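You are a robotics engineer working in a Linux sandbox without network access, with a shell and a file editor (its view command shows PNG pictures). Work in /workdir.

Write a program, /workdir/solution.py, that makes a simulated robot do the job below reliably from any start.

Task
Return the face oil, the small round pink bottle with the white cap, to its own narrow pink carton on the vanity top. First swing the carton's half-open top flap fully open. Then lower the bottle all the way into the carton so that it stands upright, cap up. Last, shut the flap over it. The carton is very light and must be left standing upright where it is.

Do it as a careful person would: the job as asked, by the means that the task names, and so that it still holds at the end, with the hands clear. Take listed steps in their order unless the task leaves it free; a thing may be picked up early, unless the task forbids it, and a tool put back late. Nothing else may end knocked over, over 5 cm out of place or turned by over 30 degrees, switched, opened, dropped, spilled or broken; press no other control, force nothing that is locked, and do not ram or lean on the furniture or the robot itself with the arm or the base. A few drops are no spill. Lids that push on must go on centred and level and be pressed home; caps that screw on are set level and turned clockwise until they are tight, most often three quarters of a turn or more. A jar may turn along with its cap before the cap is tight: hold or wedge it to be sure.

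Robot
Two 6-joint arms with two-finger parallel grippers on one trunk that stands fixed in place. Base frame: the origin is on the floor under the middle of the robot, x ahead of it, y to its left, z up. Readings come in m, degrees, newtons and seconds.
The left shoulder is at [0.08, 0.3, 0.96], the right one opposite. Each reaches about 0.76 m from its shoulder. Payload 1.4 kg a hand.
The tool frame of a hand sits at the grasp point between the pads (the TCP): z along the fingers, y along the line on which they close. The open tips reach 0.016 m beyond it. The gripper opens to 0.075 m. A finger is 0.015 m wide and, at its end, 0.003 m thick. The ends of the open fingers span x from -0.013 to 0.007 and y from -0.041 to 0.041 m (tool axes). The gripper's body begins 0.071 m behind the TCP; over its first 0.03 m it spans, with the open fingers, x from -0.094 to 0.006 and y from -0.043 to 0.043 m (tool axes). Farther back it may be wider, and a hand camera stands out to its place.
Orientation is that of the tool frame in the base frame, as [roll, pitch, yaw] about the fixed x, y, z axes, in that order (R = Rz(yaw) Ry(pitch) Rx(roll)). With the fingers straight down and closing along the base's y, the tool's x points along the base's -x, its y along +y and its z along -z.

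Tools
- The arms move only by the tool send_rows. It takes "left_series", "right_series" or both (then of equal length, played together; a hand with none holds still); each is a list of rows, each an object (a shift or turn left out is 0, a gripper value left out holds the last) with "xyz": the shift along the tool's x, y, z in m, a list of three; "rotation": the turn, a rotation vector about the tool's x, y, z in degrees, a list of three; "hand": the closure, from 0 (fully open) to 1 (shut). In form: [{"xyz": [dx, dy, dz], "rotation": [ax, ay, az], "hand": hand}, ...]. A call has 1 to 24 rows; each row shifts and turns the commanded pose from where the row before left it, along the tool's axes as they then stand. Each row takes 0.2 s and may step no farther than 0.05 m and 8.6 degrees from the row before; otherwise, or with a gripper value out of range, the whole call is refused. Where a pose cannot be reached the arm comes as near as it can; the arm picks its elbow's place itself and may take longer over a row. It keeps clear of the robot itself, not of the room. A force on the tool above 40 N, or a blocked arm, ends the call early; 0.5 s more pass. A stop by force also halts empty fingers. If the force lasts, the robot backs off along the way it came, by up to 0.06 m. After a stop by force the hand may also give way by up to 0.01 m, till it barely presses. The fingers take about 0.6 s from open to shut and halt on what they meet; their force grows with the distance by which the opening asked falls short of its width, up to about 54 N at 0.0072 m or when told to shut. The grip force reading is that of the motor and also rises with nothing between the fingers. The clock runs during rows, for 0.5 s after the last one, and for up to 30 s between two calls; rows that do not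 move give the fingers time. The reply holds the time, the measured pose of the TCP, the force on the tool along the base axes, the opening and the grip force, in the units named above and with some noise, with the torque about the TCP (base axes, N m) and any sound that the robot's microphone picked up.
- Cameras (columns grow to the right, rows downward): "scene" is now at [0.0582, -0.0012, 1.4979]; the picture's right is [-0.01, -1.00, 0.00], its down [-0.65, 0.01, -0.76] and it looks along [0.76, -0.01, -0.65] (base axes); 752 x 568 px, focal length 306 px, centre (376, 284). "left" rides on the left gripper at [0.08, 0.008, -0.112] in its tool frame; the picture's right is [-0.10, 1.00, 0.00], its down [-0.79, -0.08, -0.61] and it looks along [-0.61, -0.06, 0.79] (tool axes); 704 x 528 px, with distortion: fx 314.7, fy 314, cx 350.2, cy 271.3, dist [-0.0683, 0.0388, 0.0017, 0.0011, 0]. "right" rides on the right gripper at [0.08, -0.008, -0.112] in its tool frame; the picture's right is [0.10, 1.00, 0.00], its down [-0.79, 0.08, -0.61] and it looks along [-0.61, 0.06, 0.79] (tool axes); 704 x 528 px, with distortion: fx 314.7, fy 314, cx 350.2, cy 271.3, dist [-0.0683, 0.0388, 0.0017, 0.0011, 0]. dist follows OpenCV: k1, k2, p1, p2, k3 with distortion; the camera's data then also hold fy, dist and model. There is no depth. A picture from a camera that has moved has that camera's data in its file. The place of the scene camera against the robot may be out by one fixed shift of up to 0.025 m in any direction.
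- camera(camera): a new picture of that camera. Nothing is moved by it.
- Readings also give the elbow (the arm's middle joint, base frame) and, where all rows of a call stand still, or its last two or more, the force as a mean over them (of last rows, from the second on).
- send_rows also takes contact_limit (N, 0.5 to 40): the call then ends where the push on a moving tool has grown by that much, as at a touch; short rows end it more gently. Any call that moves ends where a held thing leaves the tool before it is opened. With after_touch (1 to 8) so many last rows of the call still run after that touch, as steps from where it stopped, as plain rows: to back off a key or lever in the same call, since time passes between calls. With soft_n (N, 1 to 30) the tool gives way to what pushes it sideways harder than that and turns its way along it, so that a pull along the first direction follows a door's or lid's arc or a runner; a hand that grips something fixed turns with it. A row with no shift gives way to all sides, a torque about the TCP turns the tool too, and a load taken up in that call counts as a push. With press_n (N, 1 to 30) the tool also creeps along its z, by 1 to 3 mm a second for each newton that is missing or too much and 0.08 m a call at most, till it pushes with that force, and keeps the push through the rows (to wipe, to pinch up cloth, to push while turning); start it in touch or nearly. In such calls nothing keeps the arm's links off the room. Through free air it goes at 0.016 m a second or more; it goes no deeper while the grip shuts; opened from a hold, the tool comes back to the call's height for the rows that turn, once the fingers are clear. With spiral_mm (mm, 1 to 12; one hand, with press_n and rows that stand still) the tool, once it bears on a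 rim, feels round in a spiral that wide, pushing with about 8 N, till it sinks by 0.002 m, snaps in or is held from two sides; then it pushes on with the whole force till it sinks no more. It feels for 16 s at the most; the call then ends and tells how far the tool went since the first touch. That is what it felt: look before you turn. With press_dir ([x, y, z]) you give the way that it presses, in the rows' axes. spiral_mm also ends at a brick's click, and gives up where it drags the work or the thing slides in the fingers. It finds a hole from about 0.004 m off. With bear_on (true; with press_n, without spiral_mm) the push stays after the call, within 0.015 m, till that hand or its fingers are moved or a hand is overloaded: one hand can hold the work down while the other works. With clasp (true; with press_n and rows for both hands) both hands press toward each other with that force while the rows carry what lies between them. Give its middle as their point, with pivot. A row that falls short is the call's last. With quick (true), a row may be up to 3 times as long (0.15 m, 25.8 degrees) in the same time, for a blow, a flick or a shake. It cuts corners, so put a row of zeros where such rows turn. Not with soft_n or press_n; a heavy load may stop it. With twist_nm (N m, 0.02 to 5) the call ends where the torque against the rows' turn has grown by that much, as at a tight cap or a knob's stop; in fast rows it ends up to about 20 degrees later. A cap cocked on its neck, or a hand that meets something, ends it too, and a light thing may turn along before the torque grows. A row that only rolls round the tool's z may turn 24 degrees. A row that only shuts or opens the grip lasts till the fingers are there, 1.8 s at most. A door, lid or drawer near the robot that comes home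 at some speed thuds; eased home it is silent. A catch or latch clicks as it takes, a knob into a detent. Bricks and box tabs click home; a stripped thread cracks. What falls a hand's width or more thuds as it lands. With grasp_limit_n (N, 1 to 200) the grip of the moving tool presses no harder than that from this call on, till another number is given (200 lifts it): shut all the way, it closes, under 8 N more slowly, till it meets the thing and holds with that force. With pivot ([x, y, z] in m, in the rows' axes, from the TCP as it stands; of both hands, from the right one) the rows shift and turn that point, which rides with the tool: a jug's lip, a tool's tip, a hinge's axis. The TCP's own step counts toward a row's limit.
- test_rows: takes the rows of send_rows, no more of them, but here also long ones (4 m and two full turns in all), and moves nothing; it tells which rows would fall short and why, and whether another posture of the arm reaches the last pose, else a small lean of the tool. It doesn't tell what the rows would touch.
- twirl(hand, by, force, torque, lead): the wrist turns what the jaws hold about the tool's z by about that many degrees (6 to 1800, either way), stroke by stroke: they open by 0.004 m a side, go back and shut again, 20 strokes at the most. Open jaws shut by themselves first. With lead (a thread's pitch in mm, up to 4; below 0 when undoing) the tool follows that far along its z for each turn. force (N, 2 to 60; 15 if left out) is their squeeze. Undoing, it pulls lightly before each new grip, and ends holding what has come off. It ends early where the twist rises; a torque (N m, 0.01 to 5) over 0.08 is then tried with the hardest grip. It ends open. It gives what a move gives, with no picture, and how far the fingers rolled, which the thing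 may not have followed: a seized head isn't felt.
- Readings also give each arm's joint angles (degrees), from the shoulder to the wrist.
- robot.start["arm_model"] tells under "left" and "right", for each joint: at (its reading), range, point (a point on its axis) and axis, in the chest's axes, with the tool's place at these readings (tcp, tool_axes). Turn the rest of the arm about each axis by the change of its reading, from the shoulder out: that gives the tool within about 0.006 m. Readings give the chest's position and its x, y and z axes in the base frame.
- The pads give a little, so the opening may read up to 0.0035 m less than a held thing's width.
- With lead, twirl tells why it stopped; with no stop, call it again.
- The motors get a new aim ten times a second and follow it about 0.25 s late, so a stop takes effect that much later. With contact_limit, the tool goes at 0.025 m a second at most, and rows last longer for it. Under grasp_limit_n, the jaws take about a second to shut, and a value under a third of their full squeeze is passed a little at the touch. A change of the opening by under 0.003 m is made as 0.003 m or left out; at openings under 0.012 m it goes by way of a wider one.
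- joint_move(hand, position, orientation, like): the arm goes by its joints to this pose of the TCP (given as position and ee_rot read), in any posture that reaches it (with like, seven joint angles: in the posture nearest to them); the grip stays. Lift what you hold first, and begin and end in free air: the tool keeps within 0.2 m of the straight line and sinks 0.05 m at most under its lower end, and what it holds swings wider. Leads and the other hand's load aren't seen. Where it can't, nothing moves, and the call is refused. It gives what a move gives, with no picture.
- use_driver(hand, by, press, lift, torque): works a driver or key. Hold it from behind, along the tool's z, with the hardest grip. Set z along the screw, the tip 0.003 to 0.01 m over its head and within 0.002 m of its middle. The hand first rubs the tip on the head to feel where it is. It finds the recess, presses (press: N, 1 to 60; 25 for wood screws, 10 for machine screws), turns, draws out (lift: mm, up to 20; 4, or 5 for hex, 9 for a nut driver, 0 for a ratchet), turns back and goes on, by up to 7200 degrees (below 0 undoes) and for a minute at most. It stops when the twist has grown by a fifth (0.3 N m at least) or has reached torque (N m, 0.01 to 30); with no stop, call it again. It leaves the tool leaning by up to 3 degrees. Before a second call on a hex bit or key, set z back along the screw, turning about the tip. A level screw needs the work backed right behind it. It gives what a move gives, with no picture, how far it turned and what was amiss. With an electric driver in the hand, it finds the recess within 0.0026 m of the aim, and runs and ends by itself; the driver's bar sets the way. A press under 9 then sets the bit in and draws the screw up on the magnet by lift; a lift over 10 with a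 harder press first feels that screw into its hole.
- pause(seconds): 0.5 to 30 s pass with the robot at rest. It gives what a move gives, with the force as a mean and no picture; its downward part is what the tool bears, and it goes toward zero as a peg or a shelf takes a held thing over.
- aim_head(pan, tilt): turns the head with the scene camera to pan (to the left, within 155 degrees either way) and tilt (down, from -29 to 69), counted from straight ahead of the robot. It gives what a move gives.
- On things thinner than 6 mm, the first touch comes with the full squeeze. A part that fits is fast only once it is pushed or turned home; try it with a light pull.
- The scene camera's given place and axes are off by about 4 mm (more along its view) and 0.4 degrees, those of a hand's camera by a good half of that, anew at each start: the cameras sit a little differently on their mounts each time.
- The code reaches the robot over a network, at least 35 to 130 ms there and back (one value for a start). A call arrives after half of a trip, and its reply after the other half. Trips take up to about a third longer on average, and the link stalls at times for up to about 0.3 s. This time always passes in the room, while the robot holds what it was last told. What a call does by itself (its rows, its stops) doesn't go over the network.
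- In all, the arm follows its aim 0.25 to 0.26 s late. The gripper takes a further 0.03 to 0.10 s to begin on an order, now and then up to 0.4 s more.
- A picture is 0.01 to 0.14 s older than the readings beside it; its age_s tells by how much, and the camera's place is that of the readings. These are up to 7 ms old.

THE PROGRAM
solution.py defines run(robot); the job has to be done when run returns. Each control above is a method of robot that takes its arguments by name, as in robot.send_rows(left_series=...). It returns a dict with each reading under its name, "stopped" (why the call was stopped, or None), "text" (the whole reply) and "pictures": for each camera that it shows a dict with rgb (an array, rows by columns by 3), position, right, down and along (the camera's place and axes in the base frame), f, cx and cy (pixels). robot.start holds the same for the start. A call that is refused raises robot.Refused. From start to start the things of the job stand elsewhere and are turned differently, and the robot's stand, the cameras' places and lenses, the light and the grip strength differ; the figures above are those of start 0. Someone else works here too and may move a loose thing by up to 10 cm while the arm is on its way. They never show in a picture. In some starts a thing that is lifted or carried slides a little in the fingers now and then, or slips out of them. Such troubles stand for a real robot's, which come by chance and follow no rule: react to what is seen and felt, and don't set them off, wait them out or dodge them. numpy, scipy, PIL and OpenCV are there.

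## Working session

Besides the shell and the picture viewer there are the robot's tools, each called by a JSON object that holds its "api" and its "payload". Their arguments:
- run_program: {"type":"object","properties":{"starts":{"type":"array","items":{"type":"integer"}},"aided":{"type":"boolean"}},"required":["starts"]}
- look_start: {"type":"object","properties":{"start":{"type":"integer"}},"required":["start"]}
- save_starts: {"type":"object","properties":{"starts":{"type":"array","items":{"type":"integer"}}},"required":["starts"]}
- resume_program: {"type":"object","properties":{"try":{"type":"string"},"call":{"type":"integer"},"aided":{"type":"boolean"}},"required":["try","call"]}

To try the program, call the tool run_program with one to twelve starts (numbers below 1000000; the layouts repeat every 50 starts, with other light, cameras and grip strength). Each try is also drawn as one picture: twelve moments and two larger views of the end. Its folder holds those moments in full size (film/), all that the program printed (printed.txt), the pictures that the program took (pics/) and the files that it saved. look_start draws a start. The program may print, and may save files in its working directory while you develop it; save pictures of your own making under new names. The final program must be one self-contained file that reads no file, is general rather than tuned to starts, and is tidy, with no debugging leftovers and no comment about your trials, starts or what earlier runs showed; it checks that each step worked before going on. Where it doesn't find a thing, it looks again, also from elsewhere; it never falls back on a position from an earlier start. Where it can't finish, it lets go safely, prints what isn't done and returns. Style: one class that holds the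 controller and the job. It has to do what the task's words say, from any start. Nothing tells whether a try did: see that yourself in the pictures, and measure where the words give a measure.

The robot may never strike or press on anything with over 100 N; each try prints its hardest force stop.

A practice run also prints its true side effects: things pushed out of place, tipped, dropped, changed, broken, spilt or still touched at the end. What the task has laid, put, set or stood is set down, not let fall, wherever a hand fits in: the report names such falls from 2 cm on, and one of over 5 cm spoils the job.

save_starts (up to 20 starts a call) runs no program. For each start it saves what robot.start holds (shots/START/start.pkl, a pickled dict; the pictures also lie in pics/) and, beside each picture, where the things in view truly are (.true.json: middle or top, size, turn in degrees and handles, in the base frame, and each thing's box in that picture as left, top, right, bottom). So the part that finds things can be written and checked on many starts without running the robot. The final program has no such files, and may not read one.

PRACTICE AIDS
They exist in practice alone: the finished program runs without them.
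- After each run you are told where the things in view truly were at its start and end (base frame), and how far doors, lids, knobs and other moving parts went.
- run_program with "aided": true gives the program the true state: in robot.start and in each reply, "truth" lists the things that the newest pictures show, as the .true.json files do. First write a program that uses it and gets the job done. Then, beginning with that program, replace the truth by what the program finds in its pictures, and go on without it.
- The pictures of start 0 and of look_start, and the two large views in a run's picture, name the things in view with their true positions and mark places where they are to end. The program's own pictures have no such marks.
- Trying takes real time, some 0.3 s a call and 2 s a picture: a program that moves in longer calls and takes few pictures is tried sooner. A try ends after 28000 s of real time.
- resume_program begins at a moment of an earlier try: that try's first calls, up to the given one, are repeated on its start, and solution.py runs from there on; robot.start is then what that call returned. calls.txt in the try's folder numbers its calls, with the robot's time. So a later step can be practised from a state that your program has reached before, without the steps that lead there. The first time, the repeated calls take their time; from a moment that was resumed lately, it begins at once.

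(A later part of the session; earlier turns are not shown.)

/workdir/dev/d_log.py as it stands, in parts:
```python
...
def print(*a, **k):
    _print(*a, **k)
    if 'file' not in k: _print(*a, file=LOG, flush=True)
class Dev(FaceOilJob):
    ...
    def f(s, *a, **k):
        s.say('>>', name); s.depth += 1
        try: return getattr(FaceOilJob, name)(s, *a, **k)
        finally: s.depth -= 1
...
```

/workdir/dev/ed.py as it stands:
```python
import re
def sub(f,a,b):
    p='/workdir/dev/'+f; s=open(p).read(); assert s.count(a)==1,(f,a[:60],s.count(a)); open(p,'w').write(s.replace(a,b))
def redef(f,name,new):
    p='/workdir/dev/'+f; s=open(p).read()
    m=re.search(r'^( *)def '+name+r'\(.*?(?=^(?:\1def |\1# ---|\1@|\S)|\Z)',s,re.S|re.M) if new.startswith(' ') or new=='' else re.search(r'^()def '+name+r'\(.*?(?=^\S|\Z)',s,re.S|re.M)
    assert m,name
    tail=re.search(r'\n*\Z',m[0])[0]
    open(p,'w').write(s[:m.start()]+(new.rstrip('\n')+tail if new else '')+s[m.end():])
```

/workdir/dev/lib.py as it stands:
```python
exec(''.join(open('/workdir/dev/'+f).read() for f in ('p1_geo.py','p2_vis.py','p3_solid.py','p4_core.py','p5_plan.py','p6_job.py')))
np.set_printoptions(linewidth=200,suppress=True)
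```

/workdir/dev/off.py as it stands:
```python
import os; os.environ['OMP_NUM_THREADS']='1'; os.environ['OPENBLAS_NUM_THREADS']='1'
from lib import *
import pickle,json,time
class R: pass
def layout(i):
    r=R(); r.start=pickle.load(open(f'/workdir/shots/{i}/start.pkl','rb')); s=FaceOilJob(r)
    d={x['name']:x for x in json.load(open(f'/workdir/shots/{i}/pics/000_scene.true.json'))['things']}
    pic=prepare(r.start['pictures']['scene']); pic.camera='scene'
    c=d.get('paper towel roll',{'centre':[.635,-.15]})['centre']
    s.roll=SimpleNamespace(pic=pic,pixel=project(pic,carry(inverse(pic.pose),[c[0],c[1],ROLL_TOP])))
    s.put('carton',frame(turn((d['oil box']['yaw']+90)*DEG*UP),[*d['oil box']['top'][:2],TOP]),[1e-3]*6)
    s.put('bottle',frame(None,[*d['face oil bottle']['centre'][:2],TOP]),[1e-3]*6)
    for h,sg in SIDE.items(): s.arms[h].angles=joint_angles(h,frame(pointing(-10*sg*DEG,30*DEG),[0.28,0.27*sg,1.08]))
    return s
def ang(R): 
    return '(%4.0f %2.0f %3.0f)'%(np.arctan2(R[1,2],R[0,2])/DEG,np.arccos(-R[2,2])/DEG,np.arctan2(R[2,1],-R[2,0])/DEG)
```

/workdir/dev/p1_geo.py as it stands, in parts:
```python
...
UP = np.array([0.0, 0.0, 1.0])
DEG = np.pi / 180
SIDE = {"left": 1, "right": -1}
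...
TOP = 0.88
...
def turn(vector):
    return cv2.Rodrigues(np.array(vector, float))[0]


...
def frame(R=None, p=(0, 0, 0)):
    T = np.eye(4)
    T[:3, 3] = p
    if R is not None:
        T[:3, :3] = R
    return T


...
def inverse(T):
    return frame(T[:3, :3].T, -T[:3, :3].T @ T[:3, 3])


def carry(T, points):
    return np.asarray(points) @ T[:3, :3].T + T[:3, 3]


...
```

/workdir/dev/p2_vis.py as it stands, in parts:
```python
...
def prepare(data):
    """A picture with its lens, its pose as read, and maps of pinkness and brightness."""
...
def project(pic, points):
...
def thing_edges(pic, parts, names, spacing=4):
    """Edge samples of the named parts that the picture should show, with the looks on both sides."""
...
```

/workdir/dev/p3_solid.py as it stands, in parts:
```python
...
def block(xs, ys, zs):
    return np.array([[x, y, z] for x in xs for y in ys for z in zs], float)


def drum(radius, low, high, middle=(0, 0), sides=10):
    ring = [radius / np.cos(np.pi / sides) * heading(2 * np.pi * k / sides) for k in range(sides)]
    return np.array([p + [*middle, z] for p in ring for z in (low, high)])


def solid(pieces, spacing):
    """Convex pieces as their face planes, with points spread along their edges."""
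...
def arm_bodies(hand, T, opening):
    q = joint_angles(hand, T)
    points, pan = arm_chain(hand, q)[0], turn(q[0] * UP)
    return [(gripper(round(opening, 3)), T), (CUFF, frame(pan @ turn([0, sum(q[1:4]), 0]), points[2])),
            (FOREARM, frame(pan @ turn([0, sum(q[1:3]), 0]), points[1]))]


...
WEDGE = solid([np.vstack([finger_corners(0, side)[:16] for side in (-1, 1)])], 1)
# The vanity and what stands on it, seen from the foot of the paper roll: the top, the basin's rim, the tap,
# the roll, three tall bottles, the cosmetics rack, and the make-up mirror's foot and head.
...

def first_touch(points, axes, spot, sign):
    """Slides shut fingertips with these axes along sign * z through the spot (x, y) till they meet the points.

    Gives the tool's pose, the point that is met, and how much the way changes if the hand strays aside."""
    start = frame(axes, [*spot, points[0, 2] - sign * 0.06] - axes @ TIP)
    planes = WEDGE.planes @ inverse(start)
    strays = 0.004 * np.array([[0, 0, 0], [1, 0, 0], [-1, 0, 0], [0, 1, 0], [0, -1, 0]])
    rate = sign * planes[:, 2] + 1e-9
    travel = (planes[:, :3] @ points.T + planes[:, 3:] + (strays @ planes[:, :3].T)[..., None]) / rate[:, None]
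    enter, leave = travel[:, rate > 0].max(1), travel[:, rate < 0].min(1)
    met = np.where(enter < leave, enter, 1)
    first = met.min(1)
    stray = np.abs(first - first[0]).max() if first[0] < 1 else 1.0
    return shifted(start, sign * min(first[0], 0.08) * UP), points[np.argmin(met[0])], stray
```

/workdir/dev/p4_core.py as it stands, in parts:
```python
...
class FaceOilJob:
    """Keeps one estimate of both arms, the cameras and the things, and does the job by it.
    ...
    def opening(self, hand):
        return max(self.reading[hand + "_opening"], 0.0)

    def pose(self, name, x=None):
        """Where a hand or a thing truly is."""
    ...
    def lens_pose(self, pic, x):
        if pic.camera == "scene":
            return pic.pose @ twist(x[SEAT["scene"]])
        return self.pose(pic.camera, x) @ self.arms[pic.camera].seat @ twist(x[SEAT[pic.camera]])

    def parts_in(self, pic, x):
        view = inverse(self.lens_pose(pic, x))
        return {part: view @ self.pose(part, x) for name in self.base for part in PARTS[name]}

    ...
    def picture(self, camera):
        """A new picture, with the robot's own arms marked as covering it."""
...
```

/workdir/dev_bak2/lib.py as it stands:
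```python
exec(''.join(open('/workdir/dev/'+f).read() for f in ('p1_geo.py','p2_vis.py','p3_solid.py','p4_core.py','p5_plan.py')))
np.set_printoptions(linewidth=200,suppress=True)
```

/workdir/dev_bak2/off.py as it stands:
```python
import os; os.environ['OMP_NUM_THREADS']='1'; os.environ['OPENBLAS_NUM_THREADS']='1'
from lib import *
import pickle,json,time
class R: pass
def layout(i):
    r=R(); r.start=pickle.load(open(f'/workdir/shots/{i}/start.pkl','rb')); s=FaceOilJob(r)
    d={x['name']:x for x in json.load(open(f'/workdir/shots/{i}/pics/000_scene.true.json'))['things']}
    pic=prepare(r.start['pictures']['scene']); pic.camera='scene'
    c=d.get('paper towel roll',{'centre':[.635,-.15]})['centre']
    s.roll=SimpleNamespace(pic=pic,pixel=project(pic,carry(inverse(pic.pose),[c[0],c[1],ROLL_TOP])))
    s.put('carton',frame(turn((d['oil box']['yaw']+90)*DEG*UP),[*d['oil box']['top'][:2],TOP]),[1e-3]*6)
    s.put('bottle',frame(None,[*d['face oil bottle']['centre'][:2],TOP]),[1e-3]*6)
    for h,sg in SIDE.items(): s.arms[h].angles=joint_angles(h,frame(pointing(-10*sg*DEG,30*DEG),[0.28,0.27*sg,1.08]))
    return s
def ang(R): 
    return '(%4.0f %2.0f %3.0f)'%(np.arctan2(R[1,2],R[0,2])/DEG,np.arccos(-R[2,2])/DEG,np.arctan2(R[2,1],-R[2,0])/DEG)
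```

```bash
cd /workdir/dev; python3 - <<'E'
import json,numpy as np
S=set()
for i in range(50):
    d={x['name']:x for x in json.load(open(f'/workdir/shots/{i}/pics/000_scene.true.json'))['things']}
    if 'paper towel roll' in d and 'makeup mirror head' in d:
        r=np.array(d['paper towel roll']['centre']); m=d['makeup mirror head']
        S.add((tuple((np.array(m['centre'])-r).round(3)),m['now'],tuple(m['axis']),tuple(r[:2])))
    else: print(i,'missing')
for s in sorted(S): print(s)
d=json.load(open(f'/workdir/shots/1/pics/000_scene.true.json'))['things']
r=np.array([x for x in d if x['name']=='paper towel roll'][0]['centre']); r[2]=.88
for x in d:
    c=np.array(x.get('centre',x.get('top')))-r
    if abs(c[1])<.45: print(x['name'],c.round(3),x.get('size'),x.get('yaw'))
E
```

```text
9 missing
10 missing
13 missing
14 missing
17 missing
18 missing
29 missing
31 missing
37 missing
47 missing
48 missing
((np.float64(-0.097), np.float64(-0.158), np.float64(0.152)), 37.0, (0.83, 0.56, 0.0), (np.float64(0.585), np.float64(-0.25)))
((np.float64(-0.097), np.float64(-0.158), np.float64(0.152)), 37.0, (0.83, 0.56, 0.0), (np.float64(0.585), np.float64(-0.2)))
((np.float64(-0.097), np.float64(-0.158), np.float64(0.152)), 37.0, (0.83, 0.56, 0.0), (np.float64(0.585), np.float64(-0.15)))
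((np.float64(-0.097), np.float64(-0.158), np.float64(0.152)), 37.0, (0.83, 0.56, 0.0), (np.float64(0.635), np.float64(-0.3)))
((np.float64(-0.097), np.float64(-0.158), np.float64(0.152)), 37.0, (0.83, 0.56, 0.0), (np.float64(0.635), np.float64(-0.25)))
((np.float64(-0.097), np.float64(-0.158), np.float64(0.152)), 37.0, (0.83, 0.56, 0.0), (np.float64(0.635), np.float64(-0.2)))
((np.float64(-0.097), np.float64(-0.158), np.float64(0.152)), 37.0, (0.83, 0.56, 0.0), (np.float64(0.635), np.float64(-0.15)))
((np.float64(-0.097), np.float64(-0.158), np.float64(0.152)), 37.0, (0.83, 0.56, 0.0), (np.float64(0.685), np.float64(-0.25)))
((np.float64(-0.097), np.float64(-0.158), np.float64(0.152)), 37.0, (0.83, 0.56, 0.0), (np.float64(0.685), np.float64(-0.2)))
face oil box flap [-0.097  0.134  0.129] None None
face oil bottle [-0.117  0.358  0.042] [0.03, 0.03, 0.085] -48.0
oil box [-0.093  0.134  0.002] [0.036, 0.042] 90.0
mirror cord [-0.194 -0.217  0.007] None None
mirror light knob [-0.126 -0.115  0.038] None None
makeup mirror [-0.097 -0.158  0.15 ] [0.272, 0.124, 0.3] -146.0
face oil cap [-0.117  0.358  0.091] [0.024, 0.024, 0.027] -48.0
tissue box [-0.169 -0.33   0.056] [0.114, 0.128, 0.112] -90.0
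right vanity drawer [-0.063 -0.133 -0.128] None None
mirror plug [-0.043 -0.251  0.008] [0.024, 0.016, 0.028] -108.0
face oil box [-0.093  0.134  0.056] [0.038, 0.044, 0.111] 90.0
cat toy pack [-0.079 -0.338  0.084] [0.094, 0.027, 0.168] -98.0
catnip tube [-0.035 -0.303  0.058] [0.029, 0.029, 0.117] -120.0
rose mist bottle [ 0.029 -0.142  0.053] [0.036, 0.036, 0.106] -125.0
paper towel roll [0.    0.    0.141] [0.096, 0.094, 0.283] 110.0
makeup mirror head [-0.097 -0.158  0.293] None None
```

```bash
cd /workdir/dev; python3 - <<'E'
from ed import *
s=open('p3_solid.py').read()
a=s.index("# The vanity and what stands on it"); b=s.index("def first_touch")
s=s[:a]+'''# The vanity and what stands on it, seen from the foot of the paper roll: the top, the basin's rim, the tap, the
# roll, three tall bottles, the cosmetics rack, the things in the corner, and the mirror's foot, yoke and head.
MIRROR = frame(turn(34 * DEG * UP), [-0.097, -0.158, 0.293])
VANITY = solid([block((-0.27, 0.3), (-0.4, 1.0), (-0.3, 0)), block((-0.22, 0.24), (0.42, 0.88), (0, 0.008)),
                block((0.05, 0.25), (0.55, 0.78), (0, 0.12)), drum(0.056, 0, 0.29),
                drum(0.033, 0, 0.14, (0.053, 0.086), 6), drum(0.033, 0, 0.205, (0.108, 0.14), 6),
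                drum(0.055, 0, 0.275, (0.193, 0.219), 6), block((0.07, 0.26), (-0.05, 0.13), (0, 0.15)),
                block((-0.24, 0.1), (-0.42, -0.26), (0, 0.17)), drum(0.085, 0, 0.06, MIRROR[:2, 3], 8),
                carry(MIRROR, np.vstack([block((-0.145, 0.145), (-0.02, 0.02), (-0.06, 0.02)),
                                         block((-0.05, 0.05), (-0.02, 0.02), (-0.25, -0.15))])),
                carry(MIRROR @ frame(turn([-53 * DEG, 0, 0])), drum(0.122, -0.026, 0.026, sides=14))], 0.1)


'''+s[b:]
open('p3_solid.py','w').write(s)
E
cat > ov.py <<'E'
# ov.py run n... : overlay solids on pictures
import sys,glob
from off import *
run=sys.argv[1]; L=pickle.load(open(f'/workdir/runs/{run}/log.pkl','rb'))
fs=[f for f in sorted(glob.glob(f'/workdir/runs/{run}/pics/*.png')) if not f.split('/')[-1].startswith('000')]
def state(n):
    e=[k for k in L if k['n']==n][0]; s=FaceOilJob.__new__(FaceOilJob)
    s.x,s.spread,s.base,s.carrier,s.reading=e['x'].copy(),e['spread'].astype(float),dict(e['base']),e['carrier'],e['reading']
    s.arms={h:SimpleNamespace(**a) for h,a in e['arms'].items()}
    d=json.load(open(fs[n-1][:-4]+'.json')); d=d.get('camera',d) if isinstance(d.get('camera'),dict) else d
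    d['rgb']=cv2.imread(fs[n-1])[...,::-1]; pic=prepare(d); pic.camera=e['camera']
    return s,pic,e
if __name__=='__main__':
  t=[]
  for n in map(int,sys.argv[2:]):
    s,pic,e=state(n); im=np.ascontiguousarray(pic.rgb[...,::-1].clip(0,255).astype(np.uint8)); V=inverse(s.lens_pose(pic,s.x))
    r=L[0]['truth'].get('paper towel roll',L[-1]['truth'].get('paper towel roll'))['centre']
    B=[(VANITY,frame(None,[r[0],r[1],TOP]))]+[b for h in SIDE if h!=pic.camera for b in arm_bodies(h,s.pose(h),s.opening(h))]
    for k,(b,T) in enumerate(B):
        for p in b.pieces[3*(k==0):]:
            P=carry(V@T,p)
            if P[:,2].min()>.03: cv2.polylines(im,[cv2.convexHull(project(pic,P).astype(np.int32))],True,(0,255,0) if k else (0,0,255),1)
    if pic.camera!='scene': im=im[::-1,::-1]
    t.append(cv2.resize(np.ascontiguousarray(im),(752,568)))
  if len(t)%2: t.append(t[0]*0)
  cv2.imwrite('/workdir/m.png',np.vstack([np.hstack(t[i:i+2]) for i in range(0,len(t),2)]))
E
python3 ov.py 019_start1 1 5 6 15
```

```text
(no output)
```

View /workdir/m.png

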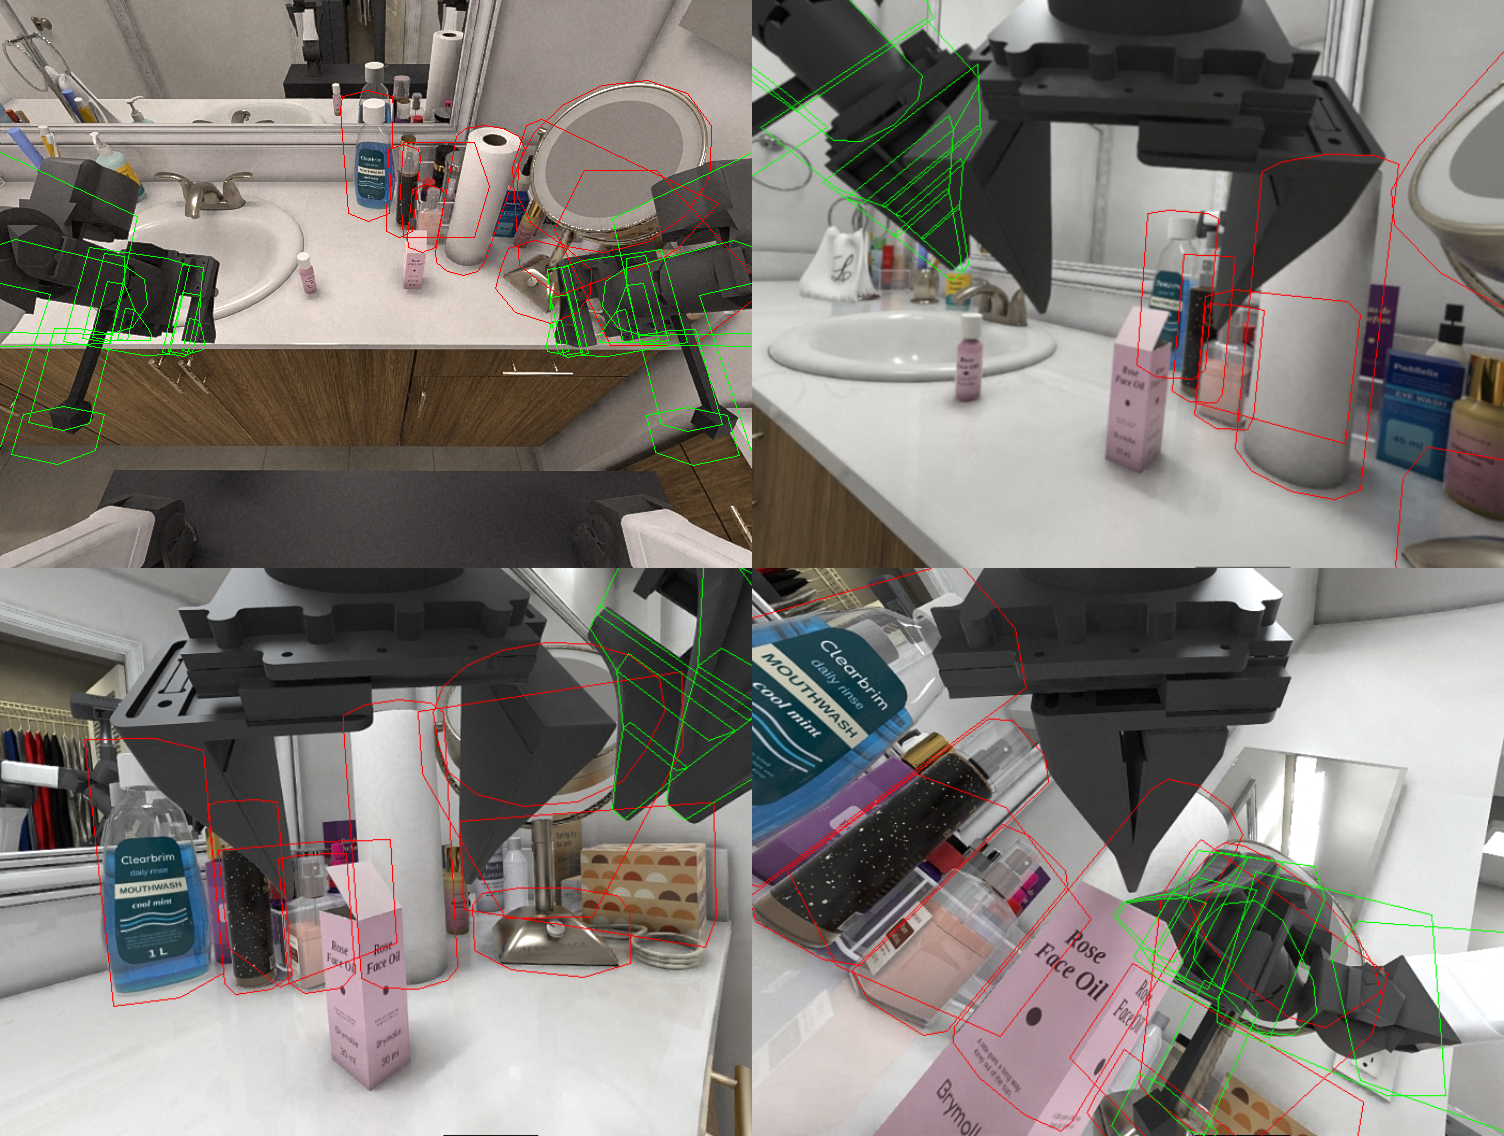

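```bash
cd /workdir/dev; cat t7.py t10.py; (python3 t7.py > t7.out 2>&1 &) ; python3 t10.py > t10.out 2>&1; sleep 20; paste t7.out t10.out | cut -c1-200
```

```text
from off import *
import sys
from multiprocessing import Pool
def one(i):
    s=layout(i); t=time.time(); C=s.pose('carton')
    o='%2d %s h%4.0f '%(i,C[:2,3].round(2),np.arctan2(C[1,0],C[0,0])/DEG)
    for k in range(3):
        p=s.plan_opening(C)
        if p is None: o+='NONE'; break
        o+='| %3.0f c%.1f %s %s%s push%s '%(p.reach/DEG,p.cost+10*p.count,'grip ' if p.hold.width else 'press',p.hold.hand[0],ang(p.hold.at),ang(p.swing.axes))
        if p.reach>159*DEG: break
        s.x[FLAP]=p.reach-3*DEG
    return o+' %.0fs'%(time.time()-t)
with Pool(2) as P:
    for o in P.imap(one,range(50)): print(o)
from off import *
from multiprocessing import Pool
def one(i):
    s=layout(i); t=time.time(); C=s.pose('carton'); s.x[FLAP]=160*DEG
    o='%2d %s h%4.0f '%(i,C[:2,3].round(2),np.arctan2(C[1,0],C[0,0])/DEG)
    p=s.plan_pick(s.lowering)
    o+='NONE' if p is None else 'c%.1f %s%s drop %2.0f az %3.0f'%(p.cost,p.hand[0],ang(s.pose('bottle')@p.at),p.onward.lowest*1e3-2,p.onward.azimuth/DEG)
    o+=' %.0fs'%(time.time()-t); s.hand_over('carton')
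    for k in range(3):
        p=s.plan_shutting()
        if p is None: o+='NONE'; break
        o+='| %3.0f c%.1f %s%s'%(p.reach/DEG,p.cost%10,p.swing.hand[0],ang(p.swing.axes))
        if p.reach<DEG: break
        s.x[FLAP]=p.reach+3*DEG
    return o
with Pool(2) as P:
    for o in P.imap(one,range(50)): print(o)
 0 [ 0.52 -0.04] h   5 | 160 c1.6 grip  l( -90 68   0) push(  49 84  40)  9s	 0 [ 0.52 -0.04] h   5 c2.6 l(  -6 58   0) drop 13 az -48 2s|   0 c0.9 l( -77 84 -40)
 1 [ 0.54 -0.07] h 180 | 102 c2.3 grip  r( 180 68   0) push(  95 84 -80) | 160 c0.6 press l( 107 86   0) push(-118 71 -40)  8s	 1 [ 0.54 -0.07] h 180 c3.3 r(  45 58   0) drop 16 az  50 2s|   0 c0.7 l(
 2 [0.53 0.04] h  34 | 160 c1.5 grip  r(   0 74   0) push( -99 84  40)  10s	 2 [0.53 0.04] h  34 c3.0 l( -68 58   0) drop 13 az -23 2s|   0 c0.8 l( -87 84 -40)
 3 [ 0.51 -0.02] h-137 | 102 c1.9 grip  r( 180 68   0) push(  66 58 -40) | 160 c0.7 press l(  78 86   0) push(-167 58   0)  11s	 3 [ 0.51 -0.02] h-137 c2.7 l(  -9 58   0) drop 13 az -65 3s|   0 c0.7 r
 4 [ 0.52 -0.04] h-174 | 160 c2.1 grip  l(  90 68   0) push(-121 84  40)  4s	 4 [ 0.52 -0.04] h-174 c3.2 l( -19 58   0) drop 16 az -49 2s|   0 c0.7 r( 179 84   0)
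 5 [ 0.58 -0.01] h -68 | 160 c1.9 grip  l(   0 74   0) push( 109 84 -40)  8s	 5 [ 0.58 -0.01] h -68 c2.9 l( -11 70   0) drop 15 az -13 2s|   0 c0.8 r( 133 84   0)
 6 [ 0.57 -0.08] h  49 | 160 c1.4 grip  r(   0 74   0) push(-110 84  40)  9s	 6 [ 0.57 -0.08] h  49 c3.1 l( -63 70   0) drop 16 az -31 2s|   0 c0.8 l( -98 84 -40)
 7 [ 0.48 -0.02] h -85 | 160 c1.4 grip  l(   0 74   0) push( 107 84 -40)  8s	 7 [ 0.48 -0.02] h -85 c2.5 l( -18 58   0) drop 13 az -32 3s|   0 c0.8 r( 131 71   0)
 8 [ 0.6  -0.01] h-124 | 160 c4.7 press l(  46 74 -40) push( 116 97 -40)  6s	 8 [ 0.6  -0.01] h-124 c3.1 l( -46 70   0) drop 15 az -54 1s|   0 c0.7 r( 176 84   0)
 9 [0.63 0.15] h  85 | 160 c3.3 press r( -11 86   0) push( -99 97  40)  4s	 9 [0.63 0.15] h  85 c2.8 l( -24 64   0) drop 14 az  10 1s|   0 c0.8 l( -87 84 -40)
10 [0.62 0.11] h-119 | 102 c1.9 grip  r( 180 68   0) push(  64 71 -40) | 160 c1.1 press l(  76 86 -40) push( 155 71 -40)  8s	10 [0.62 0.11] h-119 c2.9 l( -51 64   0) drop 14 az -43 1s|   0 c0.7 l(  88
11 [0.61 0.06] h  35 | 160 c1.5 grip  r(   0 74   0) push(-107 84  40)  8s	11 [0.61 0.06] h  35 c2.8 l( -37 64   0) drop 14 az -24 1s|   0 c0.8 l( -95 84 -40)
12 [ 0.49 -0.04] h 175 | 102 c2.4 grip  r( 180 68   0) push(  98 71 -80) | 160 c0.6 press l( 110 86   0) push(-121 71 -40)  8s	12 [ 0.49 -0.04] h 175 c3.1 l( -21 58   0) drop 16 az -27 3s|   0 c0.7 l(
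13 [0.58 0.02] h 139 | 102 c2.6 grip  l( 180 68   0) push( -60 71  40) | 160 c0.8 press r(-108 86   0) push( 156 71 -40)  11s	13 [0.58 0.02] h 139 c3.2 r(  49 70   0) drop 16 az  61 2s|   0 c0.8 l(-14
14 [0.52 0.09] h  14 | 160 c2.1 grip  r(   0 68   0) push( -74 71 -80)  9s	14 [0.52 0.09] h  14 c2.5 l( -27 58   0) drop 13 az -30 3s|   0 c1.0 l( -74 84 -40)
15 [ 0.64 -0.03] h  23 | 160 c1.6 grip  r(   0 74   0) push(-101 84  40)  5s	15 [ 0.64 -0.03] h  23 c3.2 l( -41 76   0) drop 16 az -30 1s|   0 c1.0 l( -77 84 -40)
16 [0.59 0.14] h  24 | 160 c2.6 grip  r(   0 74   0) push( -65 71 -80)  8s	16 [0.59 0.14] h  24 c2.6 l( -18 58   0) drop 13 az -29 2s|   0 c0.9 l( -77 84 -40)
17 [ 0.48 -0.12] h-165 | 102 c2.1 grip  r( 180 68   0) push(  84 71 -80) | 160 c0.8 press l( 120 86   0) push(-136 71 -40)  7s	17 [ 0.48 -0.12] h-165 c2.9 r(  55 52   0) drop 15 az  47 3s|   0 c0.7 l(
18 [0.6  0.18] h  20 | 160 c2.2 press r(  22 86   0) push( -68 71 -80)  5s	18 [0.6  0.18] h  20 c2.6 l( -43 58   0) drop 13 az -30 1s|   0 c1.2 l( -68 84 -80)
19 [0.54 0.06] h 140 NONE 5s	19 [0.54 0.06] h 140 c3.0 l( -46 58   0) drop 16 az -15 3s|   0 c0.7 l(-179 84   0)
20 [ 0.64 -0.03] h  83 | 160 c3.8 press r( -22 86   0) push(-101 84  40)  5s	20 [ 0.64 -0.03] h  83 c3.0 r(  49 70   0) drop 15 az  25 1s|   0 c0.7 l( -89 84 -40)
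21 [ 0.58 -0.  ] h -56 | 160 c1.6 grip  l(   0 74   0) push(  97 84 -40)  8s	21 [ 0.58 -0.  ] h -56 c2.9 l(   9 70   0) drop 15 az  -6 1s|   0 c0.9 r(  97 84   0)
22 [ 0.56 -0.05] h 152 | 102 c2.5 grip  l( 180 68   0) push(-101 84  80) | 160 c0.7 press r(-101 86   0) push( 161 71 -40)  9s	22 [ 0.56 -0.05] h 152 c3.2 r(  46 58   0) drop 16 az  27 2s|   0 c0.7 r(
23 [0.51 0.06] h-127 | 102 c1.8 grip  r( 180 68   0) push(  63 58 -40) | 160 c0.8 press l(  63 86   0) push( 178 58   0)  10s	23 [0.51 0.06] h-127 c2.7 l( -53 58   0) drop 13 az -70 3s|   0 c0.7 r( 17
24 [0.6 0.1] h -65 | 160 c2.3 press l(  -3 86   0) push( 102 84 -40)  9s	24 [0.6 0.1] h -65 c2.9 l( -62 64   0) drop 14 az -14 1s|   0 c0.8 r(  90 84  40)
25 [ 0.53 -0.1 ] h 172 | 102 c3.4 grip  r( 180 74   0) push( 112 71 -80) | 160 c1.0 press l( 124 62 -40) push(-137 71 -40)  5s	25 [ 0.53 -0.1 ] h 172 c3.1 r(  27 52   0) drop 15 az  23 2s|   0 c0.7 l(
26 [0.53 0.08] h-112 | 160 c4.1 press l(  39 74 -40) push( 115 97 -40)  6s	26 [0.53 0.08] h-112 c2.5 l(  -9 58   0) drop 13 az -55 2s|   0 c0.7 r( 175 84   0)
27 [ 0.62 -0.11] h 134 |  64 c5.3 grip  l( 180 62   0) push(-115 97  40) |  81 c4.1 grip  l( 180 62   0) push( -91 97   0) NONE 6s	27 [ 0.62 -0.11] h 134 c3.2 r(   6 64   0) drop 17 az  13 1s|   0 c0.
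28 [ 0.6  -0.01] h 156 NONE 2s	28 [ 0.6  -0.01] h 156 c3.4 r(  42 70   0) drop 18 az  35 2s|   0 c0.7 l( 174 84   0)
29 [ 0.62 -0.02] h -83 | 160 c1.8 grip  l(   0 80   0) push(  98 84 -40)  7s	29 [ 0.62 -0.02] h -83 c3.1 l(   7 76   0) drop 16 az -29 1s|   0 c0.8 r( 134 84   0)
30 [ 0.51 -0.11] h 144 | 160 c2.9 press l( 125 86 -40) push( -97 84  40)  4s	30 [ 0.51 -0.11] h 144 c2.9 r(  44 44   0) drop 13 az  23 3s|   0 c0.7 r(-145 84   0)
31 [ 0.53 -0.12] h  40 | 160 c1.5 grip  r(   0 74   0) push(-106 84  40)  8s	31 [ 0.53 -0.12] h  40 c2.6 r(   7 58   0) drop 13 az  -9 2s|   0 c0.8 l( -94 84 -40)
32 [ 0.49 -0.04] h-175 | 160 c2.8 press r(-117 86  40) push(  89 71 -80)  4s	32 [ 0.49 -0.04] h-175 c2.7 r(  45 52   0) drop 14 az  44 4s|   0 c0.7 l( 149 84   0)
33 [0.62 0.04] h 144 | 102 c2.9 grip  l( 180 68   0) push( -76 71  40) | 160 c0.9 press r( -76 74   0) push( 179 58   0)  8s	33 [0.62 0.04] h 144 c3.6 l( -35 64   0) drop 18 az -37 2s|   0 c0.7 l(-145
34 [ 0.5  -0.04] h-105 | 160 c3.5 press l(  19 86   0) push(  99 84 -40)  8s	34 [ 0.5  -0.04] h-105 c2.6 l( -41 58   0) drop 13 az -38 3s|   0 c0.7 r( 147 71   0)
35 [ 0.54 -0.01] h -90 | 160 c2.8 press l(  -3 74   0) push(  97 84 -40)  8s	35 [ 0.54 -0.01] h -90 c2.7 l( -43 58   0) drop 13 az -33 3s|   0 c0.8 r( 145 71   0)
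36 [ 0.58 -0.08] h -32 | 160 c2.3 press l( -16 86   0) push(  67 84 -80)  9s	36 [ 0.58 -0.08] h -32 c2.7 r(  19 58   0) drop 13 az  23 2sNONE
37 [0.6  0.02] h -54 | 160 c2.3 press l( -10 86   0) push(  85 97 -40)  7s	37 [0.6  0.02] h -54 c2.9 l( -53 70   0) drop 15 az  -4 2s|   0 c1.2 l(  74 84   0)
38 [0.5  0.05] h-162 | 160 c2.7 press r(-123 86  40) push(  96 71 -80)  4s	38 [0.5  0.05] h-162 c2.5 l( -48 52   0) drop 13 az -30 3s|   0 c0.7 r( 177 84   0)
39 [0.53 0.08] h -46 | 160 c2.4 press l( -27 86   0) push(  97 84 -40)  9s	39 [0.53 0.08] h -46 c2.6 l(   7 58   0) drop 13 az   5 3s|   0 c0.8 r(  97 84  40)
40 [ 0.59 -0.11] h 119 NONE 4s	40 [ 0.59 -0.11] h 119 c6.4 l( -67 76   0) drop 33 az -50 1s|   0 c0.7 l(-145 71   0)
41 [0.51 0.02] h -32 | 160 c1.7 grip  l(   0 74   0) push(  92 84 -40)  10s	41 [0.51 0.02] h -32 c2.9 l(  -1 64   0) drop 15 az -67 2s|   0 c0.9 r(  80 84  40)
42 [ 0.5  -0.04] h  35 | 160 c1.9 grip  r(   0 68   0) push( -73 71 -80)  9s	42 [ 0.5  -0.04] h  35 c2.6 l( -47 58   0) drop 13 az -32 3s|   0 c0.8 l( -97 84 -40)
43 [ 0.61 -0.02] h -57 | 160 c2.2 press l(  -9 86   0) push(  84 84 -80)  7s	43 [ 0.61 -0.02] h -57 c3.1 l( -14 76   0) drop 16 az  -6 1s|   0 c1.7 r(  60 84   0)
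44 [ 0.57 -0.08] h 180 | 160 c3.9 press l( 108 74 -40) push(-120 84  40)  3s	44 [ 0.57 -0.08] h 180 c3.1 r(  37 58   0) drop 16 az  24 2s|   0 c0.7 r(-144 71   0)
45 [ 0.56 -0.01] h 138 | 102 c2.2 grip  l( 180 68   0) push( -84 97  40) | 160 c0.8 press r(-108 86   0) push( 142 71  40)  11s	45 [ 0.56 -0.01] h 138 c3.0 r(  49 64   0) drop 15 az  60 2s|   0 c0.7 l
46 [ 0.64 -0.1 ] h  94 NONE 6s	46 [ 0.64 -0.1 ] h  94 c2.9 r(  17 70   0) drop 15 az  19 1s|   0 c0.8 r( -87 84 -40)
47 [0.58 0.09] h 147 | 102 c4.7 press r( -98 86  40) push( 131 97 -40) | 160 c0.8 press r( -98 74   0) push( 143 58  40)  9s	47 [0.58 0.09] h 147 c3.1 l(   8 58   0) drop 16 az -10 2s|   0 c0.7 l(-145
48 [0.59 0.15] h -53 | 160 c2.6 press l( -11 86   0) push(  69 84 -80)  9s	48 [0.59 0.15] h -53 c2.6 l( -14 58   0) drop 13 az  -4 2s|   0 c0.9 r( 105 84   0)
49 [ 0.51 -0.03] h -23 | 160 c1.7 grip  r(  90 68   0) push( -50 84 -40)  9s	49 [ 0.51 -0.03] h -23 c2.8 r(  25 64   0) drop 14 az  31 2s|   0 c1.1 r(  54 84  40)
```

```bash
cd /workdir/dev; python3 v.py 019_start33 0 24 'squeeze' | cut -c1-170 | head -20; echo; python3 v.py 019_start8 0 400 'squeeze,route' | grep -B12 -A6 While | cut -c1-170
```

```text
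c0 >> get_ready
c1 go L [0.3028 .2983 .97 ] miss [0.9 . 2. ] F [2.7, -0.7, -1.2]
c4 go R [ .3089 -0.3001 .97 ] miss [ .1 -0.3 1.7] F [-0.5, -0.2, -1.5]
c8 search#1 c fl 46/45 box+9-5 -0° @619,45,144 t0
c8 search#1 b fl 46/45 box+11-4 -1° @619,45,144 t0 bot+12-4+0 z0 t0/0
c9 #2 L c b.95/41 c.98/15 su 1.8 fl 46/45 box+8-1 -1° @619,45,144 t0 bot+9-1+0 z0 t0/0
c9 route L 1 [0.47 .106 1.062] (-24 50 0) doubt .0069
c11 #3 L c b.91/57 c.88/110 f.95/28 su 2.1 fl 46/45 box+18+3 -0° @619,45,144 t0 bot+18+3+0 z0 t0/0
c12 #4 R carton None b.98/8 c.81/9 su 1.1 fl 46/45 box+18+3 -0° @619,45,144 t0 bot+18+3+0 z0 t0/0
c12 route R 1 [ .509 -0.061 1.062] (43 50 0) doubt .0117
c14 #5 R c b.29/0 c.53/91 f.01/0 su 2.9* fl 46/45 box+18+9 -0° @619,45,144 t0 bot+19+8+0 z0 t0/0
c14 route L 1 [0.547 .084 1.032] (-23 50 0) doubt .0018
c16 #6 L c b.85/80 c.93/143 f.95/35 su 1.4 fl 46/45 box+20+8 -0° @619,45,144 t0 bot+20+8+0 z0 t0/0
c16 route R 1 [ .538 -0.032 1.047] (43 50 0) doubt .0029
c18 #7 R carton False b.27/0 c.25/105 f.00/0 su 1.6* fl 46/45 box+20+8 -0° @619,45,144 t0 bot+20+8+0 z0 t0/0
While finding the things: the carton isn't where it was.
c18 >> recover
c20 route L 1 [0.28 .27 1.08] (-10 30 0) doubt .0011
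c21 route R 1 [ .28 -0.27 1.08] (10 30 0) doubt .0034
c24 >> get_ready

c100 #38 L b b.82/99 c.83/172 f.89/41 su 2.9 fl 161/160 box+1-3 -0° @609,-11,244 t0 bot+1-3+0 z0 t0/0
c101 go L [0.609 .0875 .9973] miss [-0.9 -0.5 -0.2] F [-5.1, 2.7, -0.9]
c102 #39 L b b.72/117 c.89/205 f.83/39 su 1.5 fl 161/160 box+1-3 -0° @609,-11,244 t0 bot+1-3+0 z0 t0/0
c103 go L [0.6144 .082 .9881] miss [0.7 .8 .6] F [-4.9, 2.1, .1]
c104 #40 L b b.66/129 c.89/205 f.80/34 su 1.2 fl 161/160 box+1-3 -0° @609,-11,244 t0 bot+1-3+0 z0 t0/0
c105 go L [0.6171 .0793 .9835] miss [1.1 .9 2.3] F [-3.1, 1.7, 1.3]
c106 #41 L b b.69/133 c.85/207 f.78/34 su 1.0 fl 161/160 box+1-3 -0° @609,-11,244 t0 bot+1-3+0 z0 t0/0
c107 go L [0.6171 .0793 .9834] miss [-0.9 -0.2 -1. ] F [1.9, -0.2, 1.7]
c110 go L [0.616 .0774 1.0168] miss [ -2.7 .9 -12.2] F [0.4, .2, -3.2]
c111 #42 L b b.65/117 c.87/196 f.86/41 su 2.1 fl 161/160 box+1-3 -0° @609,-11,244 t0 bot-0-1-0 z22 t3/2
c111 >> lower_bottle
c115 #43 R carton False b.79/31 c.46/128 f.55/43 su 2.5* fl 161/160 box+1-3 -0° @609,-11,244 t0 bot+0-1+0 z125 t1/0
While lowering the bottle into the carton: the carton isn't where it was.
c115 >> recover
c116 go L [0.569 .0181 1.1446] miss [ .4 .7 -4.5] F [-0.3, .9, -3.6]
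c120 >> pack_bottle
c120 >> lower_bottle
c123 #45 R c b.76/31 c.72/111 f.66/43 su 1.4* fl 161/160 box-0-3 -6° @609,-11,244 t0 bot+0-0+0 z127 t0/0
c124 #46 L b b.64/117 c.00/0 f.49/48 su 3.0* fl 161/160 box+1-1 -6° @609,-11,244 t0 bot-2-2-3 z127 t1/0
```

```bash
cd /workdir/dev; cat > ov2.py <<'E'
# ov2.py run:n ... : crops around the things with the model's edges as thought before the fit
import sys,subprocess,glob,importlib
from off import *
def loadrun(run):
    L=pickle.load(open(f'/workdir/runs/{run}/log.pkl','rb'))
    fs=[f for f in sorted(glob.glob(f'/workdir/runs/{run}/pics/*.png')) if not f.split('/')[-1].startswith('000')]
    return L,fs
def state(run,n,cache={}):
    if run not in cache: cache[run]=loadrun(run)
    L,fs=cache[run]
    e=[k for k in L if k['n']==n][0]; s=FaceOilJob.__new__(FaceOilJob)
    s.x,s.spread,s.base,s.carrier,s.reading=e['x'].copy(),e['spread'].astype(float),dict(e['base']),e['carrier'],e['reading']
    s.spread=(s.spread+s.spread.T)/2+1e-12*np.eye(len(s.x))
    s.arms={h:SimpleNamespace(**a) for h,a in e['arms'].items()}
    for a in s.arms.values(): a.seat_checks=9
    d=json.load(open(fs[n-1][:-4]+'.json')); d=d.get('camera',d) if isinstance(d.get('camera'),dict) else d
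    d['rgb']=cv2.imread(fs[n-1])[...,::-1]
    s.robot=SimpleNamespace(camera=lambda camera:{'pictures':{camera:d}})
    return s,s.picture(e['camera']),e
def tile(s,pic,size=380,what='carton'):
    im=np.ascontiguousarray(pic.rgb[...,::-1].clip(0,255).astype(np.uint8)); parts=s.parts_in(pic,s.x)
    E=thing_edges(pic,parts,list(parts),3); c=project(pic,carry(parts[what],[[0,0,-.02],[0,0,.16]])); w=max(np.linalg.norm(c[1]-c[0])*1.35,120); m=c.mean(0); k=size/w
    M=np.float32([[k,0,size/2-k*m[0]],[0,k,size/2-k*m[1]]]); im=cv2.warpAffine(im,M,(size,size))
    for p in E.pixels: cv2.circle(im,tuple(((p-m)*k+size/2).round().astype(int)),1,(0,255,0),-1)
    return np.ascontiguousarray(im if pic.camera=='scene' else im[::-1,::-1])
def sheet(t,cols=4):
    while len(t)%cols: t.append(t[0]*0)
    cv2.imwrite('/workdir/m.png',np.vstack([np.hstack(t[i:i+cols]) for i in range(0,len(t),cols)]))
if __name__=='__main__':
    t=[]
    for a in sys.argv[1:]:
        run,n,*w=a.split(':'); s,pic,e=state(run,int(n)); im=tile(s,pic,what='bottle' if w else 'carton'); cv2.putText(im,a,(4,14),0,.5,(0,255,255),1); t.append(im)
    sheet(t)
E
python3 ov2.py 019_start33:4 019_start33:5 019_start33:6 019_start33:7 019_start8:42 019_start8:43 019_start8:45 019_start8:46
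```

```text
(no output)
```

View /workdir/m.png

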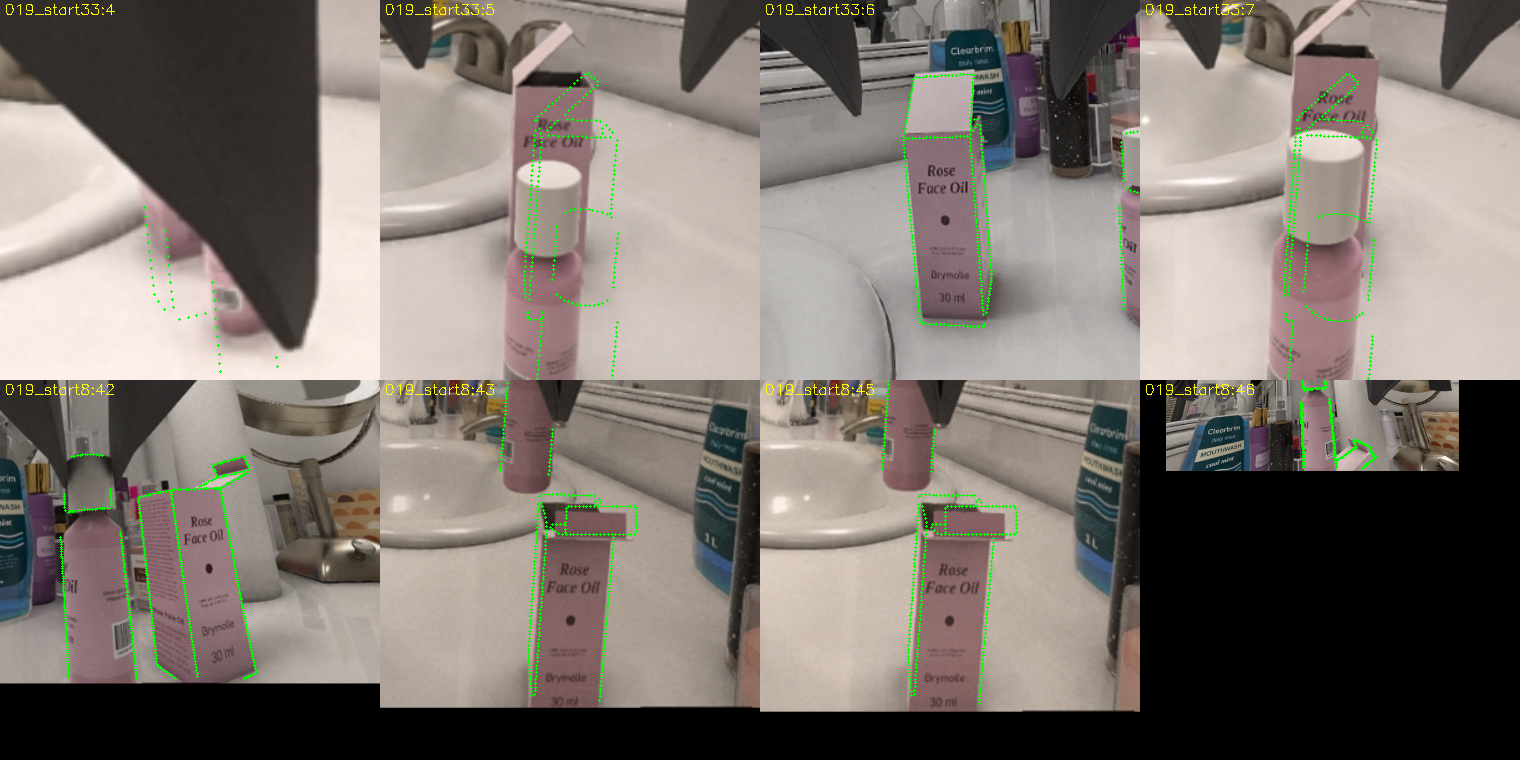

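```bash
cd /workdir/dev; python3 - <<'E'
import pickle,numpy as np
L=pickle.load(open('/workdir/runs/019_start8/log.pkl','rb'))
last=None
for e in L:
    t=e['truth']; k=(t['face oil box']['yaw'],t['face oil box']['centre'],t['oil box']['yaw'],t['face oil box flap']['now'])
    if k!=last: print(e['n'],e['camera'],k)
    last=k
E
tail -5 ../runs/019_start8/printed.txt; python3 v.py 019_start8 20 135 'squeeze,route,go ' | cut -c1-130 | awk 'NR>8'
```

```text
While lowering the bottle into the carton: the carton isn't where it was.
Done.
c35 >> push_flap
c39 #15 L c b.80/85 c.89/137 f.66/48 su 2.8* fl 45/45 box-2-10 -1° @609,-12,245 t0 bot-1-9+0 z0 t0/0
c41 #16 L c b.71/113 c.83/172 f.85/36 su 1.8 fl 45/45 box-2-9 -1° @609,-12,245 t0 bot-1-8+0 z0 t0/0
c43 #17 L c b.71/122 c.83/183 f.84/37 su 1.5 fl 45/45 box-2-8 -1° @609,-12,245 t0 bot-1-8+0 z0 t0/0
c45 #18 L c b.74/112 c.87/191 f.81/39 su .8 fl 45/45 box-2-9 -1° @609,-12,245 t0 bot-1-8+0 z0 t0/0
c47 #19 R c b.79/23 c.65/112 f.50/13 su 3.8* fl 59/71 box-12-1 -7° @609,-12,245 t0 bot-1-8+0 z0 t0/0
c48 #20 L c b.99/60 c.75/200 f.29/0 su 2.4* fl 59/71 box-2-7 -0° @609,-12,245 t0 bot-1-7+0 z0 t0/0
c50 #21 R c b.72/22 c.66/111 f.35/0 su 2.0* fl 102/105 box-10-0 -7° @609,-12,245 t0 bot-1-7+0 z0 t0/0
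c51 #22 L c c.83/197 f.83/27 su 2.9* fl 105/105 box-2-4 -1° @609,-12,245 t0 bot-1-6+0 z0 t0/0
c51 >> leave_flap
c53 >> release_carton
c58 read_flap#23 R True c.95/158 f.76/53 su .5 fl 106/105 box-6-3 -6° @609,-11,245 t0 bot+1-4+0 z0 t0/0
c58 PLAN open 160 c0.7 press L(66 86 0) push(160 58 0)
c59 >> hold_carton
c62 #24 L c b.89/65 c.85/191 f.79/50 su 2.3* fl 106/105 box+1-5 -0° @609,-11,245 t0 bot+1-5+0 z0 t0/0
c64 #25 L c b.81/113 c.92/226 f.78/47 su 1.1 fl 106/105 box+1-5 -0° @609,-11,245 t0 bot+1-5+0 z0 t0/0
c66 #26 L c b.80/153 c.96/233 f.80/45 su 1.4 fl 106/105 box+1-5 -1° @609,-11,245 t0 bot+1-5+0 z0 t0/0
c68 #27 L c b.78/171 c.97/230 f.81/44 su 2.1 fl 106/105 box+2-5 -1° @609,-11,245 t0 bot+1-5+0 z0 t0/0
c70 lean L 3 moved [-0.3 .2 -2.3] F [-1.6, -0.3, 4.1]
c70 >> push_flap
c73 #28 R c b.81/28 c.84/102 f.76/64 su 2.6* fl 106/105 box-4+0 -4° @609,-11,244 t0 bot+1-4+0 z0 t0/0
c75 #29 R c b.73/32 c.85/122 f.76/75 su 3.0 fl 106/105 box-5-0 -4° @609,-11,244 t0 bot+1-4+0 z0 t0/0
c77 #30 R c b.69/35 c.87/124 f.74/74 su 2.0 fl 106/105 box-5-0 -4° @609,-11,244 t0 bot+2-4+0 z0 t0/0
c79 #31 R c b.66/39 c.85/134 f.72/65 su 2.5 fl 106/105 box-5-0 -4° @609,-11,244 t0 bot+1-4+0 z0 t0/0
c83 #32 L c b.83/181 c.86/224 f.80/42 su 3.6* fl 138/139 box+3-4 +0° @609,-11,244 t0 bot+1-4+0 z0 t0/0
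c84 #33 R c b.72/34 c.91/140 f.73/60 su 2.0* fl 138/139 box-3+1 -4° @609,-11,244 t0 bot+2-4+0 z0 t0/0
c86 #34 L c b.83/182 c.82/225 f.75/40 su 1.7* fl 159/160 box+2-2 +0° @609,-11,244 t0 bot+2-4+0 z0 t0/0
c87 #35 R c b.73/34 c.95/149 f.67/52 su 1.7* fl 159/160 box-3+2 -4° @609,-11,244 t0 bot+2-4+0 z0 t0/0
c88 >> leave_flap
c90 >> release_carton
c95 read_flap#36 L True c.79/129 f.62/38 su .4 fl 160/160 box-0-3 -1° @609,-11,244 t0 bot+1-3+0 z0 t0/0
c95 >> pack_bottle
c95 >> pick_bottle
c95 PLAN pick c3.0 L (-46 70 -0) {'cost': np.float64(2.9694), 'azimuth': np.float64(-0.7287), 'lowest': np.float64(0.017)}
c98 #37 L b b.92/66 c.81/144 f.61/37 su 1.2 fl 161/160 box-0-3 -0° @609,-11,244 t0 bot+1-3+0 z0 t0/0
c100 #38 L b b.82/99 c.83/172 f.89/41 su 2.9 fl 161/160 box+1-3 -0° @609,-11,244 t0 bot+1-3+0 z0 t0/0
c102 #39 L b b.72/117 c.89/205 f.83/39 su 1.5 fl 161/160 box+1-3 -0° @609,-11,244 t0 bot+1-3+0 z0 t0/0
c104 #40 L b b.66/129 c.89/205 f.80/34 su 1.2 fl 161/160 box+1-3 -0° @609,-11,244 t0 bot+1-3+0 z0 t0/0
c106 #41 L b b.69/133 c.85/207 f.78/34 su 1.0 fl 161/160 box+1-3 -0° @609,-11,244 t0 bot+1-3+0 z0 t0/0
c111 #42 L b b.65/117 c.87/196 f.86/41 su 2.1 fl 161/160 box+1-3 -0° @609,-11,244 t0 bot-0-1-0 z22 t3/2
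c111 >> lower_bottle
c115 #43 R carton False b.79/31 c.46/128 f.55/43 su 2.5* fl 161/160 box+1-3 -0° @609,-11,244 t0 bot+0-1+0 z125 t1/0
While lowering the bottle into the carton: the carton isn't where it was.
c115 >> recover
c120 >> pack_bottle
c120 >> lower_bottle
c123 #45 R c b.76/31 c.72/111 f.66/43 su 1.4* fl 161/160 box-0-3 -6° @609,-11,244 t0 bot+0-0+0 z127 t0/0
c124 #46 L b b.64/117 c.00/0 f.49/48 su 3.0* fl 161/160 box+1-1 -6° @609,-11,244 t0 bot-2-2-3 z127 t1/0
c125 #47 R c b.77/32 c.67/63 f.80/42 su 1.2* fl 161/160 box+1-1 -5° @609,-11,244 t0 bot-1-2-3 z127 t1/0
c127 #48 L b b.74/118 f.39/0 su .7 fl 161/160 box+1-1 -5° @609,-11,244 t0 bot-0-1+0 z125 t0/0
c128 #49 R c b.67/32 c.70/60 f.81/42 su 1.4 fl 161/160 box+1-1 -5° @609,-11,244 t0 bot-0-1+0 z125 t0/0
c130 #50 L b b.68/118 f.47/61 su 2.0 fl 161/160 box+2-1 -5° @609,-11,244 t0 bot-1-1-2 z114 t1/0
c131 #51 R c b.68/38 c.86/45 f.82/43 su 1.2 fl 161/160 box+1-1 -5° @609,-11,244 t0 bot-1-2-2 z114 t0/0
c133 #52 L b b.70/117 f.53/60 su 1.3 fl 161/160 box+1-1 -5° @609,-11,244 t0 bot-2-3-2 z118 t1/0
c134 #53 R c b.71/37 c.85/74 f.59/39 su .9* fl 161/160 box+1-2 -8° @609,-11,244 t0 bot-3-3-2 z118 t1/0Traceback (most recent call last):
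  File "<stdin>", line 5, in <module>
KeyError: 'face oil box'
```

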